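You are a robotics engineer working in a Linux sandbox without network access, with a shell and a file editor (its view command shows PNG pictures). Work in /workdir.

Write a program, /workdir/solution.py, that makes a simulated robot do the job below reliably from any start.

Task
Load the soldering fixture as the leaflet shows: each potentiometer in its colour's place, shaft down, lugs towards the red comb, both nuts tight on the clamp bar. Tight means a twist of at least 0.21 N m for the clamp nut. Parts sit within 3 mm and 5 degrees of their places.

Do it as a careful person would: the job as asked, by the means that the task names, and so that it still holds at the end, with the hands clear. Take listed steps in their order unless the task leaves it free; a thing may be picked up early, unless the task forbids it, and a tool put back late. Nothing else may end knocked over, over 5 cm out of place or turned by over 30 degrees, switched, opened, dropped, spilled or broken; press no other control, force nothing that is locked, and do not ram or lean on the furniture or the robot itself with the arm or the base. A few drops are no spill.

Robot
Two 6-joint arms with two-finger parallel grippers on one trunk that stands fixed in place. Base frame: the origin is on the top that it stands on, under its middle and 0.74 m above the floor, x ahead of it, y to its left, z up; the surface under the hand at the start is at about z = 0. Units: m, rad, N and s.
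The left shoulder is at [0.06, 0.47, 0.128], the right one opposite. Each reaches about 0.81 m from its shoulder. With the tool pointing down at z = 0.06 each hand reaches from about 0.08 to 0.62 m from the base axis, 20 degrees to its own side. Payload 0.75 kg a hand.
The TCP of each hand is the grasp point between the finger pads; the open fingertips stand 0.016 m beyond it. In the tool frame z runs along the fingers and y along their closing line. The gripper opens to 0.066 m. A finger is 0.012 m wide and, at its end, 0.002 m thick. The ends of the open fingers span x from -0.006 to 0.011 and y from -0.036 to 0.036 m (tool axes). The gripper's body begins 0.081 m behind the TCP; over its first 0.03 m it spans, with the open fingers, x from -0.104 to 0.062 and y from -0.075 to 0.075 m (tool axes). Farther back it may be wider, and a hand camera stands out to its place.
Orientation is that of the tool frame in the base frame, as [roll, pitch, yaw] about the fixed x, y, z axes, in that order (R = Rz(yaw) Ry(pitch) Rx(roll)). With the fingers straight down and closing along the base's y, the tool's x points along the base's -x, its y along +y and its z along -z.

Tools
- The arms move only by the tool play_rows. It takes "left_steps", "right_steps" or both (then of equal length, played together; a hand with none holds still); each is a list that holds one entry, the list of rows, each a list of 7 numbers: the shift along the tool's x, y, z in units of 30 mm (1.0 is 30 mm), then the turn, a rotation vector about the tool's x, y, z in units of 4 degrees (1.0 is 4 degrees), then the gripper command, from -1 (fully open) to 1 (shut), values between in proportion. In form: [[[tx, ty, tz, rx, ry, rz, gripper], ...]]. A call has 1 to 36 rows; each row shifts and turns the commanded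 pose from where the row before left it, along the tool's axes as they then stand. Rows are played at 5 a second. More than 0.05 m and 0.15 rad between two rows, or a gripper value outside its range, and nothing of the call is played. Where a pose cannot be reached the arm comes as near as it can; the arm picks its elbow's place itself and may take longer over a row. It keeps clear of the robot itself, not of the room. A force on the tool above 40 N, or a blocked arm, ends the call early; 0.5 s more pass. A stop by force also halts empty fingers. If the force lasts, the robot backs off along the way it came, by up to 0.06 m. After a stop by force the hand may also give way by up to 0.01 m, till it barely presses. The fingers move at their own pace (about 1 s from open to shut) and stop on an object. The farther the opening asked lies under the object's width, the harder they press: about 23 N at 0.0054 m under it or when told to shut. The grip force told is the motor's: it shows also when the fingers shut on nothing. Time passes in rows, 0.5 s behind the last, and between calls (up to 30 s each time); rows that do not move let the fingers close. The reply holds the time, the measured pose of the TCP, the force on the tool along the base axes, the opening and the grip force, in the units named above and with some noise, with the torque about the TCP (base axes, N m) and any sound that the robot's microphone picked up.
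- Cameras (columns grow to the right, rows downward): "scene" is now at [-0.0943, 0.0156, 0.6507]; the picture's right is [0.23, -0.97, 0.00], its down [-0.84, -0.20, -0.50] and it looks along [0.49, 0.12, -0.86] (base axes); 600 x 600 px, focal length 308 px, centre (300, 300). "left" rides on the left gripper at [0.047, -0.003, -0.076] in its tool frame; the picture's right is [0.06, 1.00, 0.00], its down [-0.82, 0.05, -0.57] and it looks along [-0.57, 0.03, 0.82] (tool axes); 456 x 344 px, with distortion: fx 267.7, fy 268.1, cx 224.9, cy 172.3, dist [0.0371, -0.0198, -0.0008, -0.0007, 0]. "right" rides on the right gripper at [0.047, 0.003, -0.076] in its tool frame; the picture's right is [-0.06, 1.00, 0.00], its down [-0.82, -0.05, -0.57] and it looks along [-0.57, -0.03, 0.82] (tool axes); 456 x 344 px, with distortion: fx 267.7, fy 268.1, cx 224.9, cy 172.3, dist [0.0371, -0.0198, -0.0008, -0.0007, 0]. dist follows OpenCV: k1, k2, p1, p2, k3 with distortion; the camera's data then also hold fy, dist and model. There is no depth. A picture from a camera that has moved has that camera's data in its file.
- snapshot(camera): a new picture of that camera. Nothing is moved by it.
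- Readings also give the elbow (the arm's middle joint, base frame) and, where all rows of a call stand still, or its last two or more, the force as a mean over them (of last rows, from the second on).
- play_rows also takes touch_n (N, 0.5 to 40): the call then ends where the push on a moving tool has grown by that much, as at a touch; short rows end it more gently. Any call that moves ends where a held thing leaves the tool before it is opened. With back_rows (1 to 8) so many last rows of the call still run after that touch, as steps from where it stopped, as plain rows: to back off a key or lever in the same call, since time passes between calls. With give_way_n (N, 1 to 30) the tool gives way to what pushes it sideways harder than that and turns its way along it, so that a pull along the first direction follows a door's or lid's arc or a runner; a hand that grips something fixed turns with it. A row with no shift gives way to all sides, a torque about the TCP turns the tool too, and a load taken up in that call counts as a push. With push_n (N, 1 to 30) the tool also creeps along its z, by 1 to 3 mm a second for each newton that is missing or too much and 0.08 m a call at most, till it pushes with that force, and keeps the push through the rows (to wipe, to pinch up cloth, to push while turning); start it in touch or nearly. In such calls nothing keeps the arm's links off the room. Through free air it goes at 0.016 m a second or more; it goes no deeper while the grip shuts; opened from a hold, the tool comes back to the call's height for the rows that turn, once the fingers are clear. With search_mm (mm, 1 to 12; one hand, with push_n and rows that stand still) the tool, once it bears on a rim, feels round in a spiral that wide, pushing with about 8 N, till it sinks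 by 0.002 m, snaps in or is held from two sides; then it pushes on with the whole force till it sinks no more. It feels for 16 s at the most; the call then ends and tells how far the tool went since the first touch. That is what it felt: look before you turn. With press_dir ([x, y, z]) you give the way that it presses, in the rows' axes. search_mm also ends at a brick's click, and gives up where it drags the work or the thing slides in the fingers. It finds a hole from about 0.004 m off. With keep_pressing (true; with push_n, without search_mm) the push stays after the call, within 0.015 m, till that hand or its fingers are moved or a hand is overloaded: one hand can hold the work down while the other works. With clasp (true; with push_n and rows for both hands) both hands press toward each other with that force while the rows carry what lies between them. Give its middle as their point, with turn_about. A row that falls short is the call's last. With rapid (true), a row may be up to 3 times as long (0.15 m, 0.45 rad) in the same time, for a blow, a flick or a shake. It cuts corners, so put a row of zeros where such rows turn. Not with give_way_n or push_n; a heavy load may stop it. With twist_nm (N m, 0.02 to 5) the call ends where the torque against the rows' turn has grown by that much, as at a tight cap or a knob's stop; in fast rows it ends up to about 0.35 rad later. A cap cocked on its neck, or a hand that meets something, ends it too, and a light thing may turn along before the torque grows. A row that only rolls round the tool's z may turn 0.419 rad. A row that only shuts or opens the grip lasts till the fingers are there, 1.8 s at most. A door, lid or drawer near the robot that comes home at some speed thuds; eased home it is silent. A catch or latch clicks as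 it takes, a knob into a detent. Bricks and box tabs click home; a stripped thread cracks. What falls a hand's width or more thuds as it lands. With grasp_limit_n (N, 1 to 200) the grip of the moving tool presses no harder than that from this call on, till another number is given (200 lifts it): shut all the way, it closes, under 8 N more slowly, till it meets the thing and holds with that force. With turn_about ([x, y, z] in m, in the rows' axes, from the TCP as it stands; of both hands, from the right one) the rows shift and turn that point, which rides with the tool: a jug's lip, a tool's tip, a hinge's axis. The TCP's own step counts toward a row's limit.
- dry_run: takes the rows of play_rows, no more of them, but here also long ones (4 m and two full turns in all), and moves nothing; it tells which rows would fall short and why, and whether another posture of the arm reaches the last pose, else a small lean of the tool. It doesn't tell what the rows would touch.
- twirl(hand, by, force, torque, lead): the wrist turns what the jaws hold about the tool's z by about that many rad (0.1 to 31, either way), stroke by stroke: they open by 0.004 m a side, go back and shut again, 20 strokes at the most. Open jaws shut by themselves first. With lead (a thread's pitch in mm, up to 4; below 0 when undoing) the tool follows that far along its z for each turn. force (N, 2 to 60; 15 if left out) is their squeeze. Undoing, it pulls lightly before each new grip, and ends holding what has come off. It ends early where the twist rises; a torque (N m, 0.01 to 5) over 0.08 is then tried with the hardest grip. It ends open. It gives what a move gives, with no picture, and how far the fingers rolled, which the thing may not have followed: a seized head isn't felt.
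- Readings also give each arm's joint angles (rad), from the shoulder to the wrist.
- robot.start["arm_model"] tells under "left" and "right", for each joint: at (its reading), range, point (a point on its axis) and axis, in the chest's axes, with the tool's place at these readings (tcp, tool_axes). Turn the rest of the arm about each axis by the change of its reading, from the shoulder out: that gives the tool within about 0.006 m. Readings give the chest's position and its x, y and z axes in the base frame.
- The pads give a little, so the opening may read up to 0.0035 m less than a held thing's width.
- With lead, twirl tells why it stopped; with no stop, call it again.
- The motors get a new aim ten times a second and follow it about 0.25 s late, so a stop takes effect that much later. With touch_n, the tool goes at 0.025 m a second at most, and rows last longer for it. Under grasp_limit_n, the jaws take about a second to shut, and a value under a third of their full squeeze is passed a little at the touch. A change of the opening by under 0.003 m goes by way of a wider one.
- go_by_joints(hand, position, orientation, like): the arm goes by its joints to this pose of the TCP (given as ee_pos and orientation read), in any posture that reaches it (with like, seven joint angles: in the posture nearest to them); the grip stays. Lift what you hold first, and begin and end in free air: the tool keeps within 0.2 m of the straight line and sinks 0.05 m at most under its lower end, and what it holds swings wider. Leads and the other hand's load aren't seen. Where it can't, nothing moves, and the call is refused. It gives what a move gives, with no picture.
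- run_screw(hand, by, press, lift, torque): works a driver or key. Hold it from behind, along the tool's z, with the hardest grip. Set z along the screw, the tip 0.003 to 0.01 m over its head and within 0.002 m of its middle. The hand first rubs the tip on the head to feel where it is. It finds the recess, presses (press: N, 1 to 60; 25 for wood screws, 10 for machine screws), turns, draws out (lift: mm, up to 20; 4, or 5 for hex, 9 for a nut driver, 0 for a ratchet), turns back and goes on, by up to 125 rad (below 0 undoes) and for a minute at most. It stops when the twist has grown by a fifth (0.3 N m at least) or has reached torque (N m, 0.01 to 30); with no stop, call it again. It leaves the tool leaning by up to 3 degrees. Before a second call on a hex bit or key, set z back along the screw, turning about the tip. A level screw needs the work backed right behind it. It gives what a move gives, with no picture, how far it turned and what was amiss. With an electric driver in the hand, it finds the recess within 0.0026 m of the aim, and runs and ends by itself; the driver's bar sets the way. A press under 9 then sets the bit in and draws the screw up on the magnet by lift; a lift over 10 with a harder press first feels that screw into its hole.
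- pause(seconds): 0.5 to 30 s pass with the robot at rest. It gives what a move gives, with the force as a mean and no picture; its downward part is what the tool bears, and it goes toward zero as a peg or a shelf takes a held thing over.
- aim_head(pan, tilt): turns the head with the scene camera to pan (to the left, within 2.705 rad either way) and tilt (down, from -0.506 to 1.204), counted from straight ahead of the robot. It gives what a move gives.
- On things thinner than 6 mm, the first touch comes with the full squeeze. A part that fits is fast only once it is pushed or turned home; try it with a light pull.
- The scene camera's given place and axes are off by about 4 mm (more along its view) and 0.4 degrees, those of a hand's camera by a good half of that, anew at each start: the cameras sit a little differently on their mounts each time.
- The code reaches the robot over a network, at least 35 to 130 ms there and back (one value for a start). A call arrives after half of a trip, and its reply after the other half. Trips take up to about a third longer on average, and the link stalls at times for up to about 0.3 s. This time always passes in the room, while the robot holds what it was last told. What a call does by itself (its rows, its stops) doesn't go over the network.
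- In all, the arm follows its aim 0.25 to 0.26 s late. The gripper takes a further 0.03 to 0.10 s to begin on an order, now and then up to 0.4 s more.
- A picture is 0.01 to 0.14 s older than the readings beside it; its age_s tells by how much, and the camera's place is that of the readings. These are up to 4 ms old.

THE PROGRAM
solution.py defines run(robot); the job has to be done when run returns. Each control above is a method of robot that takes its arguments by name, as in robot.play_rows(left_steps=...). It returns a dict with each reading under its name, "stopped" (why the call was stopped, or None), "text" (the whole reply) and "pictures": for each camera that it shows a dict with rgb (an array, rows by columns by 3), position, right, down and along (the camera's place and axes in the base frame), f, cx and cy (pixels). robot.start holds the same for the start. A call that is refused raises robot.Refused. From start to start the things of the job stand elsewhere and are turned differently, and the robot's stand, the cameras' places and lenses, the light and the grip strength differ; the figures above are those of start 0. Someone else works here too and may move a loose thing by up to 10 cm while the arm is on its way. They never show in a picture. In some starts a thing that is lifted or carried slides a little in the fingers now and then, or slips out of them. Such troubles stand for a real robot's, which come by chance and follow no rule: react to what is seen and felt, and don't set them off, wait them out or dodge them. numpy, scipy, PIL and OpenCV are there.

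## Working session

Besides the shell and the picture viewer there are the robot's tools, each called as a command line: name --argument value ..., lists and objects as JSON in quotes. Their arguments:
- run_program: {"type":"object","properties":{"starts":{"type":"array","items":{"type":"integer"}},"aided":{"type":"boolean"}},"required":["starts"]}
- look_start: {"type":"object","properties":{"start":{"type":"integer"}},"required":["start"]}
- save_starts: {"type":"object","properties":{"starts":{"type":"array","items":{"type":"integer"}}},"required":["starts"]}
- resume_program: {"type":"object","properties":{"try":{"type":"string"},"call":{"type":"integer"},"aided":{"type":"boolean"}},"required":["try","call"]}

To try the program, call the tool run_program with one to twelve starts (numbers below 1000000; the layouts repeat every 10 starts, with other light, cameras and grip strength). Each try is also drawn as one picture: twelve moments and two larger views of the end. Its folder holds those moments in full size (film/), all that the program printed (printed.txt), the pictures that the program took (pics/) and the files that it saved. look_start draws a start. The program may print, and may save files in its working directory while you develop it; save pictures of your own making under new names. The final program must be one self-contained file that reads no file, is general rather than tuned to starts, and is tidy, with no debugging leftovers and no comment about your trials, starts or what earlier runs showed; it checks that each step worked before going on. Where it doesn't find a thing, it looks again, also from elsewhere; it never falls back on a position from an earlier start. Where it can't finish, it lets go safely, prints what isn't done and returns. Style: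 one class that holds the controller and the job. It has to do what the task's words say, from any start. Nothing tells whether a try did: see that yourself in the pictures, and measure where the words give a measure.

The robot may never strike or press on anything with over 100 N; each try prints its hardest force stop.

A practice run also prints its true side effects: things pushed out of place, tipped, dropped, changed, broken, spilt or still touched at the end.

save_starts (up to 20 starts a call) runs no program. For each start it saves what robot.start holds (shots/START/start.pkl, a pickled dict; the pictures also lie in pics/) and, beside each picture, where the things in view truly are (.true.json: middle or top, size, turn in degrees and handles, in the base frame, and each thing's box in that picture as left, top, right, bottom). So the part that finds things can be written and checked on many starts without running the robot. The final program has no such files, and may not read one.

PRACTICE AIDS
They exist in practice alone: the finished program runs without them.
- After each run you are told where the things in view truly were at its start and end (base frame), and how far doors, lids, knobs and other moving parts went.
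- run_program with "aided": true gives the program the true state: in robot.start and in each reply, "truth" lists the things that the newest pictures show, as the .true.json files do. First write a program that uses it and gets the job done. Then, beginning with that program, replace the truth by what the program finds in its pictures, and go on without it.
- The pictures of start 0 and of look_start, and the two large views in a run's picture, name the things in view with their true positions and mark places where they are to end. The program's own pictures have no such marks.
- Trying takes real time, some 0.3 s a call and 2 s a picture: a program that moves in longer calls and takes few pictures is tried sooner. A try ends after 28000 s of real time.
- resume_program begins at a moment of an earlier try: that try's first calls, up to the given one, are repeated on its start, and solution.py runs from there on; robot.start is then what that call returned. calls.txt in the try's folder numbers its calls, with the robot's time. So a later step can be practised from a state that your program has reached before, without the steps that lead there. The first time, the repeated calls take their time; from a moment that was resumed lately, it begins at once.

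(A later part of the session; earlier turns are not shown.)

run_program --starts '[0,1,2,4,5,6,7,8,9,11]' --aided true

```text
start 0: the program ran to its end; ended at 411 s after 233 calls; force stops 0; side effects: none; picture: runs/048_start0/film.png
truly, at the start (base frame, m): nest bar middle [0.205, -0.105, 0.013], turned -4.0 degrees; clamp bar middle [0.225, -0.197, 0.007], turned 13.0 degrees; lead comb middle [0.294, -0.278, 0.014], turned -177.0 degrees; green potentiometer middle [0.141, 0.342, 0.016], turned 21.0 degrees; green potentiometer middle [0.395, 0.313, 0.016], turned 61.0 degrees; blue potentiometer middle [0.352, 0.523, 0.016], turned 94.0 degrees; green potentiometer middle [0.389, 0.175, 0.016], turned 38.0 degrees; blue potentiometer middle [0.44, 0.332, 0.016], turned -13.0 degrees; blue potentiometer middle [0.343, 0.28, 0.016], turned 44.0 degrees; green potentiometer middle [0.247, 0.542, 0.016], turned 86.0 degrees; blue potentiometer middle [0.157, 0.233, 0.016], turned -151.0 degrees; clamp nut middle [0.138, 0.082, 0.008], turned 68.0 degrees; clamp nut middle [0.377, 0.122, 0.008], turned 94.0 degrees; thumb nut middle [0.403, -0.468, 0.008], turned 90.0 degrees; thumb nut middle [0.338, -0.468, 0.008], turned 90.0 degrees; spacer middle [0.273, -0.468, 0.017], turned 90.0 degrees
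truly, at the end (base frame, m): nest bar middle [0.298, 0.13, 0.025], turned -90.0 degrees; clamp bar middle [0.225, -0.197, 0.007], turned 13.0 degrees; lead comb middle [0.233, 0.13, 0.026], turned -90.0 degrees; green potentiometer middle [0.141, 0.342, 0.016], turned 21.0 degrees; green potentiometer middle [0.395, 0.313, 0.016], turned 61.0 degrees; blue potentiometer middle [0.352, 0.523, 0.016], turned 94.0 degrees; green potentiometer middle [0.389, 0.175, 0.016], turned 38.0 degrees; blue potentiometer middle [0.44, 0.332, 0.016], turned -13.0 degrees; blue potentiometer middle [0.343, 0.28, 0.016], turned 44.0 degrees; green potentiometer middle [0.247, 0.542, 0.016], turned 86.0 degrees; blue potentiometer middle [0.157, 0.233, 0.016], turned -151.0 degrees; clamp nut middle [0.237, 0.004, 0.041], turned 177.0 degrees; clamp nut middle [0.377, 0.123, 0.008], turned 96.0 degrees; dimmer board middle [0.308, -0.365, 0.029], turned 0.0 degrees; potentiometer rack middle [0.288, 0.405, 0.012], turned -90.0 degrees; spacer middle [0.273, -0.468, 0.017], turned 90.0 degrees
FAULT at [0.2545, 0.0989, 0.1446] 0.0
trouble: the left arm stopped: FAULT: the held thing left the tool
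FAULT at [0.2408, 0.14, 0.0564] 0.0139
trouble: the left arm stopped: FAULT: the held thing left the tool
FAULT at [0.3809, 0.1257, 0.1228] 0.0
trouble: the left arm stopped: FAULT: the held thing left the tool
FAULT NUT [] 2
FAULT at [0.269, 0.0015, 0.1087] 0.0
trouble: the left arm stopped: FAULT: the held thing left the tool
FAULT NUT [([0.237, 0.004, 0.041], 177.0, 0)] 2
The fixture is loaded and both nuts are tight.

start 1: the program ran to its end; ended at 514 s after 295 calls; force stops 0; side effects: none; picture: runs/048_start1/film.png
truly, at the start (base frame, m): nest bar middle [0.224, -0.045, 0.013], turned 4.0 degrees; clamp bar middle [0.252, -0.11, 0.007], turned 0.0 degrees; lead comb middle [0.315, -0.159, 0.014], turned -4.0 degrees; green potentiometer middle [0.193, 0.241, 0.016], turned -79.0 degrees; green potentiometer middle [0.412, 0.235, 0.016], turned -93.0 degrees; blue potentiometer middle [0.292, 0.531, 0.016], turned 51.0 degrees; green potentiometer middle [0.197, 0.316, 0.016], turned 99.0 degrees; blue potentiometer middle [0.348, 0.576, 0.016], turned -82.0 degrees; blue potentiometer middle [0.154, 0.377, 0.016], turned 43.0 degrees; green potentiometer middle [0.199, 0.165, 0.016], turned -40.0 degrees; blue potentiometer middle [0.377, 0.332, 0.016], turned -28.0 degrees; clamp nut middle [0.375, 0.018, 0.008], turned -26.0 degrees; clamp nut middle [0.364, 0.128, 0.008], turned 135.0 degrees; thumb nut middle [0.403, -0.418, 0.008], turned 90.0 degrees; thumb nut middle [0.338, -0.418, 0.008], turned 90.0 degrees; spacer middle [0.273, -0.418, 0.017], turned 90.0 degrees
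truly, at the end (base frame, m): nest bar middle [0.299, 0.179, 0.025], turned -90.0 degrees; clamp bar middle [0.252, -0.11, 0.007], turned 0.0 degrees; lead comb middle [0.233, 0.18, 0.026], turned 90.0 degrees; green potentiometer middle [0.193, 0.241, 0.016], turned -79.0 degrees; green potentiometer middle [0.412, 0.235, 0.016], turned -93.0 degrees; blue potentiometer middle [0.292, 0.531, 0.016], turned 51.0 degrees; green potentiometer middle [0.197, 0.316, 0.016], turned 99.0 degrees; blue potentiometer middle [0.348, 0.576, 0.016], turned -82.0 degrees; blue potentiometer middle [0.154, 0.377, 0.016], turned 43.0 degrees; green potentiometer middle [0.041, 0.157, 0.008], turned 10.0 degrees; blue potentiometer middle [0.363, 0.343, 0.008], turned 25.0 degrees; clamp nut middle [0.407, 0.035, 0.014], turned 87.0 degrees; clamp nut middle [0.364, 0.128, 0.008], turned 135.0 degrees; potentiometer rack middle [0.288, 0.455, 0.012], turned -90.0 degrees; spacer middle [0.273, -0.418, 0.017], turned 90.0 degrees; thumb nut middle [0.338, -0.418, 0.008], turned 90.0 degrees
FAULT at [0.3016, 0.1805, 0.1045] 0.0
trouble: the left arm stopped: FAULT: the held thing left the tool
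FAULT at [0.2003, 0.1908, 0.2554] 0.0
trouble: the left arm stopped: FAULT: the held thing left the tool
FAULT at [0.3456, 0.172, 0.0907] 0.0
trouble: the left arm stopped: FAULT: the held thing left the tool
FAULT NUT [] 2
FAULT at [0.3007, 0.0356, 0.1583] 0.0
trouble: the left arm stopped: FAULT: the held thing left the tool
FAULT NUT [([0.407, 0.035, 0.014], 87.0, 90)] 2
The fixture is loaded and both nuts are tight.

start 2: the program ran to its end; ended at 500 s after 265 calls; force stops 0; side effects: none; picture: runs/048_start2/film.png
truly, at the start (base frame, m): nest bar middle [0.404, -0.125, 0.013], turned 0.0 degrees; clamp bar middle [0.349, -0.182, 0.007], turned -5.0 degrees; lead comb middle [0.34, -0.265, 0.014], turned 169.0 degrees; green potentiometer middle [0.335, 0.329, 0.016], turned -86.0 degrees; green potentiometer middle [0.198, 0.544, 0.016], turned -38.0 degrees; blue potentiometer middle [0.44, 0.184, 0.016], turned 149.0 degrees; green potentiometer middle [0.451, 0.461, 0.016], turned 59.0 degrees; blue potentiometer middle [0.162, 0.268, 0.016], turned 48.0 degrees; blue potentiometer middle [0.092, 0.336, 0.016], turned 16.0 degrees; green potentiometer middle [0.19, 0.143, 0.016], turned -56.0 degrees; blue potentiometer middle [0.43, 0.312, 0.016], turned 55.0 degrees; clamp nut middle [0.327, -0.067, 0.008], turned -106.0 degrees; clamp nut middle [0.395, 0.019, 0.008], turned -21.0 degrees; thumb nut middle [0.403, -0.468, 0.008], turned 90.0 degrees; thumb nut middle [0.338, -0.468, 0.008], turned 90.0 degrees; spacer middle [0.273, -0.468, 0.017], turned 90.0 degrees
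truly, at the end (base frame, m): nest bar middle [0.299, 0.13, 0.025], turned -90.0 degrees; clamp bar middle [0.349, -0.182, 0.007], turned -5.0 degrees; lead comb middle [0.233, 0.13, 0.026], turned 90.0 degrees; green potentiometer middle [0.335, 0.329, 0.016], turned -86.0 degrees; green potentiometer middle [0.198, 0.544, 0.016], turned -38.0 degrees; blue potentiometer middle [0.44, 0.184, 0.016], turned 149.0 degrees; green potentiometer middle [0.451, 0.461, 0.016], turned 59.0 degrees; blue potentiometer middle [0.162, 0.268, 0.016], turned 48.0 degrees; blue potentiometer middle [0.092, 0.336, 0.016], turned 16.0 degrees; green potentiometer middle [0.19, 0.143, 0.016], turned -56.0 degrees; blue potentiometer middle [0.43, 0.312, 0.016], turned 55.0 degrees; clamp nut middle [0.049, 0.034, 0.008], turned -3.0 degrees; clamp nut middle [0.377, -0.065, 0.008], turned -32.0 degrees; dimmer board middle [0.308, -0.365, 0.029], turned 0.0 degrees; potentiometer rack middle [0.288, 0.405, 0.012], turned -90.0 degrees; spacer middle [0.273, -0.468, 0.017], turned 90.0 degrees
FAULT at [0.2568, 0.096, 0.134] 0.0
trouble: the left arm stopped: FAULT: the held thing left the tool
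FAULT at [0.2355, 0.1344, 0.0613] 0.016
trouble: the left arm stopped: FAULT: the held thing left the tool
trouble: the nut part has been moved
FAULT NUT [([0.377, -0.065, 0.008], -32.0, 0)] 2
FAULT at [0.1888, 0.0592, 0.1459] 0.0
trouble: the left arm stopped: FAULT: the held thing left the tool
FAULT NUT [([0.049, 0.034, 0.008], -3.0, 180)] 2
The fixture is loaded and both nuts are tight.

start 4: the program ran to its end; ended at 504 s after 261 calls; force stops 0; side effects: none; picture: runs/048_start4/film.png
truly, at the start (base frame, m): nest bar middle [0.339, -0.12, 0.013], turned 2.0 degrees; clamp bar middle [0.272, -0.066, 0.007], turned 2.0 degrees; lead comb middle [0.306, -0.244, 0.014], turned 12.0 degrees; green potentiometer middle [0.344, 0.346, 0.016], turned -176.0 degrees; green potentiometer middle [0.191, 0.301, 0.016], turned 46.0 degrees; blue potentiometer middle [0.255, 0.105, 0.016], turned 8.0 degrees; green potentiometer middle [0.439, 0.493, 0.016], turned 122.0 degrees; blue potentiometer middle [0.323, 0.327, 0.016], turned -72.0 degrees; blue potentiometer middle [0.445, 0.282, 0.016], turned -66.0 degrees; green potentiometer middle [0.432, 0.229, 0.016], turned -100.0 degrees; blue potentiometer middle [0.472, 0.125, 0.016], turned -5.0 degrees; clamp nut middle [0.423, 0.097, 0.008], turned 33.0 degrees; clamp nut middle [0.17, 0.2, 0.008], turned -111.0 degrees; thumb nut middle [0.388, -0.468, 0.008], turned 90.0 degrees; spacer middle [0.323, -0.468, 0.017], turned 90.0 degrees; thumb nut middle [0.453, -0.468, 0.008], turned 90.0 degrees
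truly, at the end (base frame, m): nest bar middle [0.349, 0.129, 0.025], turned -90.0 degrees; clamp bar middle [0.271, -0.066, 0.007], turned 2.0 degrees; lead comb middle [0.283, 0.13, 0.026], turned 90.0 degrees; green potentiometer middle [0.344, 0.346, 0.016], turned -176.0 degrees; green potentiometer middle [0.191, 0.301, 0.016], turned 46.0 degrees; blue potentiometer middle [0.255, 0.105, 0.016], turned 8.0 degrees; green potentiometer middle [0.439, 0.493, 0.016], turned 122.0 degrees; blue potentiometer middle [0.323, 0.327, 0.016], turned -72.0 degrees; blue potentiometer middle [0.445, 0.282, 0.016], turned -66.0 degrees; green potentiometer middle [0.432, 0.229, 0.016], turned -100.0 degrees; blue potentiometer middle [0.472, 0.125, 0.016], turned -5.0 degrees; clamp nut middle [0.423, 0.097, 0.008], turned 33.0 degrees; clamp nut middle [0.235, 0.073, 0.008], turned -26.0 degrees; potentiometer rack middle [0.285, 0.447, 0.012], turned -70.0 degrees; spacer middle [0.323, -0.468, 0.017], turned 90.0 degrees; dimmer board middle [0.358, -0.365, 0.029], turned 0.0 degrees
FAULT at [0.2082, 0.0609, 0.1424] 0.0
trouble: the left arm stopped: FAULT: the held thing left the tool
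FAULT at [0.2835, 0.1348, 0.0493] 0.0136
trouble: the left arm stopped: FAULT: the held thing left the tool
FAULT at [0.3385, 0.2673, 0.1046] 0.0
trouble: the left arm stopped: FAULT: the held thing left the tool
FAULT NUT [([0.109, 0.304, 0.008], 168.0, 180)] 2
FAULT at [0.2388, 0.0631, 0.101] 0.0
trouble: the left arm stopped: FAULT: the held thing left the tool
FAULT NUT [([0.235, 0.073, 0.008], -26.0, 0)] 2
The fixture is loaded and both nuts are tight.

start 5: the program ran to its end; ended at 577 s after 284 calls; force stops 0; side effects: none; picture: runs/048_start5/film.png
truly, at the start (base frame, m): nest bar middle [0.321, -0.101, 0.013], turned -3.0 degrees; clamp bar middle [0.33, -0.146, 0.007], turned -180.0 degrees; lead comb middle [0.36, -0.234, 0.014], turned 24.0 degrees; green potentiometer middle [0.179, 0.236, 0.016], turned -158.0 degrees; green potentiometer middle [0.341, 0.518, 0.016], turned -62.0 degrees; blue potentiometer middle [0.448, 0.172, 0.016], turned 20.0 degrees; green potentiometer middle [0.349, 0.308, 0.016], turned 143.0 degrees; blue potentiometer middle [0.173, 0.3, 0.016], turned -22.0 degrees; blue potentiometer middle [0.476, 0.366, 0.016], turned 170.0 degrees; green potentiometer middle [0.387, 0.034, 0.016], turned -58.0 degrees; blue potentiometer middle [0.399, 0.113, 0.016], turned -57.0 degrees; clamp nut middle [0.168, 0.129, 0.008], turned -9.0 degrees; clamp nut middle [0.471, 0.062, 0.008], turned -13.0 degrees; potentiometer rack middle [0.338, 0.405, 0.012], turned -90.0 degrees; fixture leaflet middle [0.626, 0.146, 0.133], turned -91.0 degrees; dimmer board middle [0.358, -0.365, 0.029], turned 0.0 degrees
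truly, at the end (base frame, m): nest bar middle [0.348, 0.13, 0.025], turned -90.0 degrees; clamp bar middle [0.33, -0.146, 0.007], turned -180.0 degrees; lead comb middle [0.283, 0.131, 0.026], turned -90.0 degrees; green potentiometer middle [0.179, 0.236, 0.016], turned -158.0 degrees; green potentiometer middle [0.341, 0.518, 0.016], turned -62.0 degrees; blue potentiometer middle [0.448, 0.172, 0.016], turned 20.0 degrees; green potentiometer middle [0.071, 0.173, 0.016], turned -90.0 degrees; blue potentiometer middle [0.173, 0.3, 0.016], turned -22.0 degrees; blue potentiometer middle [0.476, 0.366, 0.016], turned 170.0 degrees; green potentiometer middle [0.387, 0.034, 0.016], turned -58.0 degrees; blue potentiometer middle [0.399, 0.113, 0.016], turned -57.0 degrees; clamp nut middle [0.19, 0.266, 0.014], turned -87.0 degrees; clamp nut middle [0.471, 0.062, 0.008], turned -13.0 degrees; potentiometer rack middle [0.338, 0.405, 0.012], turned -90.0 degrees; dimmer board middle [0.358, -0.365, 0.029], turned 0.0 degrees; spacer middle [0.323, -0.468, 0.017], turned 90.0 degrees
FAULT at [0.3334, 0.1316, 0.1331] 0.0
trouble: the left arm stopped: FAULT: the held thing left the tool
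FAULT at [0.279, 0.1324, 0.0629] 0.0133
trouble: the left arm stopped: FAULT: the held thing left the tool
FAULT at [0.2369, 0.2217, 0.1466] 0.0
trouble: the left arm stopped: FAULT: the held thing left the tool
FAULT NUT [([0.213, 0.266, 0.008], -36.0, 180)] 2
FAULT at [0.2063, 0.2651, 0.0695] 0.0
trouble: the left arm stopped: FAULT: the held thing left the tool
FAULT NUT [([0.19, 0.266, 0.014], -87.0, 90)] 2
The fixture is loaded and both nuts are tight.

start 6: the program ran to its end; ended at 419 s after 214 calls; force stops 0; side effects: none; picture: runs/048_start6/film.png
truly, at the start (base frame, m): nest bar middle [0.308, -0.072, 0.013], turned 7.0 degrees; clamp bar middle [0.323, -0.139, 0.007], turned 2.0 degrees; lead comb middle [0.287, -0.215, 0.014], turned -1.0 degrees; green potentiometer middle [0.451, 0.31, 0.016], turned 15.0 degrees; green potentiometer middle [0.097, 0.157, 0.016], turned 153.0 degrees; blue potentiometer middle [0.167, 0.332, 0.016], turned -28.0 degrees; green potentiometer middle [0.441, 0.019, 0.016], turned 0.0 degrees; blue potentiometer middle [0.504, 0.413, 0.016], turned -91.0 degrees; blue potentiometer middle [0.396, 0.321, 0.016], turned 41.0 degrees; green potentiometer middle [0.447, 0.199, 0.016], turned 35.0 degrees; blue potentiometer middle [0.242, 0.496, 0.016], turned 176.0 degrees; clamp nut middle [0.433, 0.094, 0.008], turned -96.0 degrees; clamp nut middle [0.198, 0.16, 0.008], turned 136.0 degrees; potentiometer rack middle [0.338, 0.405, 0.012], turned -90.0 degrees; fixture leaflet middle [0.598, 0.134, 0.133], turned -87.0 degrees; dimmer board middle [0.358, -0.365, 0.029], turned 0.0 degrees
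truly, at the end (base frame, m): nest bar middle [0.349, 0.13, 0.025], turned -90.0 degrees; clamp bar middle [0.323, -0.139, 0.007], turned 2.0 degrees; lead comb middle [0.283, 0.131, 0.026], turned 90.0 degrees; green potentiometer middle [0.451, 0.31, 0.016], turned 15.0 degrees; green potentiometer middle [0.097, 0.157, 0.016], turned 153.0 degrees; blue potentiometer middle [0.167, 0.332, 0.016], turned -28.0 degrees; green potentiometer middle [0.441, 0.019, 0.016], turned 0.0 degrees; blue potentiometer middle [0.504, 0.413, 0.016], turned -91.0 degrees; blue potentiometer middle [0.396, 0.321, 0.016], turned 41.0 degrees; green potentiometer middle [0.447, 0.199, 0.016], turned 35.0 degrees; blue potentiometer middle [0.242, 0.496, 0.016], turned 176.0 degrees; clamp nut middle [0.471, 0.149, 0.008], turned -94.0 degrees; clamp nut middle [0.201, 0.163, 0.008], turned 149.0 degrees; potentiometer rack middle [0.338, 0.405, 0.012], turned -90.0 degrees; dimmer board middle [0.358, -0.365, 0.029], turned 0.0 degrees; spacer middle [0.323, -0.468, 0.017], turned 90.0 degrees
FAULT at [0.2612, 0.082, 0.1283] 0.0299
trouble: the left arm stopped: FAULT: the held thing left the tool
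FAULT at [0.2454, 0.1506, 0.1936] 0.0
trouble: the left arm stopped: FAULT: the held thing left the tool
FAULT at [0.2159, 0.174, 0.0738] 0.0
trouble: the left arm stopped: FAULT: the held thing left the tool
FAULT NUT [([0.201, 0.163, 0.008], 149.0, 0)] 2
trouble: the nut part has been moved
FAULT NUT [([0.471, 0.149, 0.008], -94.0, 0)] 2
The fixture is loaded and both nuts are tight.

start 7: the program ran to its end; ended at 411 s after 239 calls; force stops 0; side effects: none; picture: runs/048_start7/film.png
truly, at the start (base frame, m): nest bar middle [0.306, -0.049, 0.013], turned -6.0 degrees; clamp bar middle [0.36, -0.114, 0.007], turned -2.0 degrees; lead comb middle [0.367, -0.156, 0.014], turned 1.0 degrees; green potentiometer middle [0.437, 0.322, 0.016], turned 146.0 degrees; green potentiometer middle [0.193, 0.469, 0.016], turned -24.0 degrees; blue potentiometer middle [0.492, 0.278, 0.016], turned 9.0 degrees; green potentiometer middle [0.227, 0.565, 0.016], turned 143.0 degrees; blue potentiometer middle [0.462, 0.448, 0.016], turned 77.0 degrees; blue potentiometer middle [0.47, 0.191, 0.016], turned -147.0 degrees; green potentiometer middle [0.166, 0.33, 0.016], turned 102.0 degrees; blue potentiometer middle [0.507, 0.511, 0.016], turned 135.0 degrees; clamp nut middle [0.15, 0.171, 0.008], turned 57.0 degrees; clamp nut middle [0.365, -0.223, 0.008], turned 153.0 degrees; thumb nut middle [0.388, -0.418, 0.008], turned 90.0 degrees; spacer middle [0.323, -0.418, 0.017], turned 90.0 degrees; thumb nut middle [0.453, -0.418, 0.008], turned 90.0 degrees
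truly, at the end (base frame, m): nest bar middle [0.348, 0.18, 0.025], turned -90.0 degrees; clamp bar middle [0.36, -0.114, 0.007], turned -2.0 degrees; lead comb middle [0.284, 0.18, 0.026], turned -90.0 degrees; green potentiometer middle [0.437, 0.322, 0.016], turned 146.0 degrees; green potentiometer middle [0.193, 0.469, 0.016], turned -24.0 degrees; blue potentiometer middle [0.492, 0.278, 0.016], turned 9.0 degrees; green potentiometer middle [0.227, 0.565, 0.016], turned 143.0 degrees; blue potentiometer middle [0.462, 0.448, 0.016], turned 77.0 degrees; blue potentiometer middle [0.47, 0.191, 0.016], turned -147.0 degrees; green potentiometer middle [0.166, 0.33, 0.016], turned 102.0 degrees; blue potentiometer middle [0.507, 0.511, 0.016], turned 135.0 degrees; clamp nut middle [0.23, 0.222, 0.008], turned -163.0 degrees; clamp nut middle [0.365, -0.223, 0.008], turned 153.0 degrees; spacer middle [0.323, -0.418, 0.017], turned 90.0 degrees; spacer middle [0.258, -0.418, 0.017], turned 90.0 degrees; potentiometer rack middle [0.338, 0.455, 0.012], turned -90.0 degrees
FAULT at [0.3521, 0.1819, 0.1032] 0.0
trouble: the left arm stopped: FAULT: the held thing left the tool
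FAULT at [0.1709, 0.0857, 0.1158] 0.0
trouble: the left arm stopped: FAULT: the held thing left the tool
FAULT at [0.2412, 0.2345, 0.1492] 0.0
trouble: the left arm stopped: FAULT: the held thing left the tool
FAULT NUT [([0.229, 0.223, 0.008], -153.0, 0)] 2
FAULT at [0.2347, 0.2186, 0.1187] 0.0
trouble: the left arm stopped: FAULT: the held thing left the tool
FAULT NUT [] 2
The fixture is loaded and both nuts are tight.

start 8: the program ran to its end; ended at 546 s after 307 calls; force stops 0; side effects: none; picture: runs/048_start8/film.png
truly, at the start (base frame, m): nest bar middle [0.263, -0.116, 0.013], turned -1.0 degrees; clamp bar middle [0.293, -0.173, 0.007], turned 4.0 degrees; lead comb middle [0.341, -0.227, 0.014], turned -178.0 degrees; green potentiometer middle [0.1, 0.209, 0.016], turned -79.0 degrees; green potentiometer middle [0.316, 0.497, 0.016], turned 124.0 degrees; blue potentiometer middle [0.416, 0.293, 0.016], turned 110.0 degrees; green potentiometer middle [0.428, 0.186, 0.016], turned -167.0 degrees; blue potentiometer middle [0.175, 0.152, 0.016], turned -172.0 degrees; blue potentiometer middle [0.435, 0.429, 0.016], turned 26.0 degrees; green potentiometer middle [0.367, 0.313, 0.016], turned -60.0 degrees; blue potentiometer middle [0.414, 0.038, 0.016], turned -50.0 degrees; clamp nut middle [0.156, 0.296, 0.008], turned 12.0 degrees; clamp nut middle [0.159, 0.001, 0.008], turned 83.0 degrees; thumb nut middle [0.403, -0.468, 0.008], turned 90.0 degrees; thumb nut middle [0.338, -0.468, 0.008], turned 90.0 degrees; spacer middle [0.273, -0.468, 0.017], turned 90.0 degrees
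truly, at the end (base frame, m): nest bar middle [0.298, 0.131, 0.025], turned -90.0 degrees; clamp bar middle [0.293, -0.173, 0.007], turned 4.0 degrees; lead comb middle [0.233, 0.13, 0.026], turned 90.0 degrees; green potentiometer middle [0.101, 0.249, 0.016], turned 160.0 degrees; green potentiometer middle [0.316, 0.497, 0.016], turned 124.0 degrees; blue potentiometer middle [0.416, 0.293, 0.016], turned 110.0 degrees; green potentiometer middle [0.428, 0.186, 0.016], turned -167.0 degrees; blue potentiometer middle [0.175, 0.152, 0.016], turned -172.0 degrees; blue potentiometer middle [0.435, 0.429, 0.016], turned 26.0 degrees; green potentiometer middle [0.367, 0.313, 0.016], turned -60.0 degrees; blue potentiometer middle [0.414, 0.038, 0.016], turned -50.0 degrees; clamp nut middle [0.034, 0.188, 0.008], turned 14.0 degrees; clamp nut middle [0.159, 0.001, 0.008], turned 83.0 degrees; potentiometer rack middle [0.288, 0.405, 0.012], turned -90.0 degrees; dimmer board middle [0.308, -0.365, 0.029], turned 0.0 degrees; spacer middle [0.273, -0.468, 0.017], turned 90.0 degrees
FAULT at [0.2845, 0.1202, 0.1189] 0.0
trouble: the left arm stopped: FAULT: the held thing left the tool
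FAULT at [0.2217, 0.0641, 0.1837] 0.0
trouble: the left arm stopped: FAULT: the held thing left the tool
FAULT at [0.2776, 0.2433, 0.1575] 0.0
trouble: the left arm stopped: FAULT: the held thing left the tool
FAULT NUT [([-0.01, 0.2, 0.008], -8.0, 180)] 2
FAULT at [0.1204, 0.1329, 0.1574] 0.0
trouble: the left arm stopped: FAULT: the held thing left the tool
FAULT NUT [([0.034, 0.188, 0.008], 14.0, 0)] 2
The fixture is loaded and both nuts are tight.

start 9: the program ran to its end; ended at 415 s after 227 calls; force stops 0; side effects: none; picture: runs/048_start9/film.png
truly, at the start (base frame, m): nest bar middle [0.259, -0.085, 0.013], turned -12.0 degrees; clamp bar middle [0.244, -0.18, 0.007], turned -8.0 degrees; lead comb middle [0.285, -0.262, 0.014], turned -2.0 degrees; green potentiometer middle [0.254, 0.522, 0.016], turned 112.0 degrees; green potentiometer middle [0.556, 0.381, 0.016], turned -153.0 degrees; blue potentiometer middle [0.417, 0.258, 0.016], turned -105.0 degrees; green potentiometer middle [0.4, 0.188, 0.016], turned 15.0 degrees; blue potentiometer middle [0.31, 0.472, 0.016], turned -8.0 degrees; blue potentiometer middle [0.164, 0.118, 0.016], turned 121.0 degrees; green potentiometer middle [0.409, 0.496, 0.016], turned 20.0 degrees; blue potentiometer middle [0.461, 0.257, 0.016], turned -18.0 degrees; clamp nut middle [0.455, 0.322, 0.008], turned -88.0 degrees; clamp nut middle [0.472, 0.104, 0.008], turned -176.0 degrees; thumb nut middle [0.388, -0.468, 0.008], turned 90.0 degrees; spacer middle [0.323, -0.468, 0.017], turned 90.0 degrees; thumb nut middle [0.453, -0.468, 0.008], turned 90.0 degrees
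truly, at the end (base frame, m): nest bar middle [0.348, 0.131, 0.025], turned -90.0 degrees; clamp bar middle [0.244, -0.18, 0.007], turned -8.0 degrees; lead comb middle [0.283, 0.13, 0.026], turned 90.0 degrees; green potentiometer middle [0.254, 0.522, 0.016], turned 112.0 degrees; green potentiometer middle [0.556, 0.381, 0.016], turned -153.0 degrees; blue potentiometer middle [0.417, 0.258, 0.016], turned -105.0 degrees; green potentiometer middle [0.4, 0.188, 0.016], turned 15.0 degrees; blue potentiometer middle [0.31, 0.472, 0.016], turned -8.0 degrees; blue potentiometer middle [0.164, 0.118, 0.016], turned 121.0 degrees; green potentiometer middle [0.409, 0.496, 0.016], turned 20.0 degrees; blue potentiometer middle [0.461, 0.257, 0.016], turned -18.0 degrees; clamp nut middle [0.356, 0.308, 0.008], turned 63.0 degrees; clamp nut middle [0.472, 0.104, 0.008], turned -176.0 degrees; potentiometer rack middle [0.338, 0.405, 0.012], turned -90.0 degrees; dimmer board middle [0.358, -0.365, 0.029], turned 0.0 degrees; spacer middle [0.323, -0.468, 0.017], turned 90.0 degrees
FAULT at [0.241, 0.0796, 0.1359] 0.03
trouble: the left arm stopped: FAULT: the held thing left the tool
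FAULT at [0.2317, 0.0403, 0.1787] 0.0
trouble: the left arm stopped: FAULT: the held thing left the tool
FAULT at [0.3137, 0.3078, 0.1496] 0.0
trouble: the left arm stopped: FAULT: the held thing left the tool
FAULT NUT [([0.356, 0.308, 0.008], 63.0, 0)] 2
trouble: the nut part has been moved
FAULT NUT [] 2
The fixture is loaded and both nuts are tight.

start 11: the program ran to its end; ended at 508 s after 289 calls; force stops 0; side effects: none; picture: runs/048_start11/film.png
truly, at the start (base frame, m): nest bar middle [0.224, -0.045, 0.013], turned 4.0 degrees; clamp bar middle [0.252, -0.11, 0.007], turned 0.0 degrees; lead comb middle [0.315, -0.159, 0.014], turned -4.0 degrees; green potentiometer middle [0.193, 0.241, 0.016], turned -79.0 degrees; green potentiometer middle [0.412, 0.235, 0.016], turned -93.0 degrees; blue potentiometer middle [0.292, 0.531, 0.016], turned 51.0 degrees; green potentiometer middle [0.197, 0.316, 0.016], turned 99.0 degrees; blue potentiometer middle [0.348, 0.576, 0.016], turned -82.0 degrees; blue potentiometer middle [0.154, 0.377, 0.016], turned 43.0 degrees; green potentiometer middle [0.199, 0.165, 0.016], turned -40.0 degrees; blue potentiometer middle [0.377, 0.332, 0.016], turned -28.0 degrees; clamp nut middle [0.375, 0.018, 0.008], turned -26.0 degrees; clamp nut middle [0.364, 0.128, 0.008], turned 135.0 degrees; thumb nut middle [0.403, -0.418, 0.008], turned 90.0 degrees; thumb nut middle [0.338, -0.418, 0.008], turned 90.0 degrees; spacer middle [0.273, -0.418, 0.017], turned 90.0 degrees
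truly, at the end (base frame, m): nest bar middle [0.299, 0.18, 0.025], turned -90.0 degrees; clamp bar middle [0.252, -0.11, 0.007], turned 0.0 degrees; lead comb middle [0.233, 0.18, 0.026], turned -90.0 degrees; green potentiometer middle [0.193, 0.241, 0.016], turned -79.0 degrees; green potentiometer middle [0.442, 0.271, 0.008], turned 154.0 degrees; blue potentiometer middle [0.292, 0.531, 0.016], turned 51.0 degrees; green potentiometer middle [0.197, 0.316, 0.016], turned 99.0 degrees; blue potentiometer middle [0.348, 0.576, 0.016], turned -82.0 degrees; blue potentiometer middle [0.154, 0.377, 0.016], turned 43.0 degrees; green potentiometer middle [-0.035, 0.156, 0.008], turned -131.0 degrees; blue potentiometer middle [0.446, 0.367, 0.008], turned 167.0 degrees; clamp nut middle [0.395, 0.003, 0.008], turned -68.0 degrees; clamp nut middle [0.459, 0.124, 0.008], turned 146.0 degrees; spacer middle [0.273, -0.418, 0.017], turned 90.0 degrees; thumb nut middle [0.338, -0.418, 0.008], turned 90.0 degrees; potentiometer rack middle [0.288, 0.455, 0.012], turned -90.0 degrees
FAULT at [0.3012, 0.1811, 0.1012] 0.0
trouble: the left arm stopped: FAULT: the held thing left the tool
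FAULT at [0.23, 0.1844, 0.064] 0.0
trouble: the left arm stopped: FAULT: the held thing left the tool
trouble: no hand can move the comb part
trouble: the fingers met something above the nut part
FAULT NUT [] 2
FAULT at [0.3926, 0.0033, 0.0502] 0.0
trouble: the left arm stopped: FAULT: the held thing left the tool
FAULT NUT [] 2
The fixture is loaded and both nuts are tight.
```

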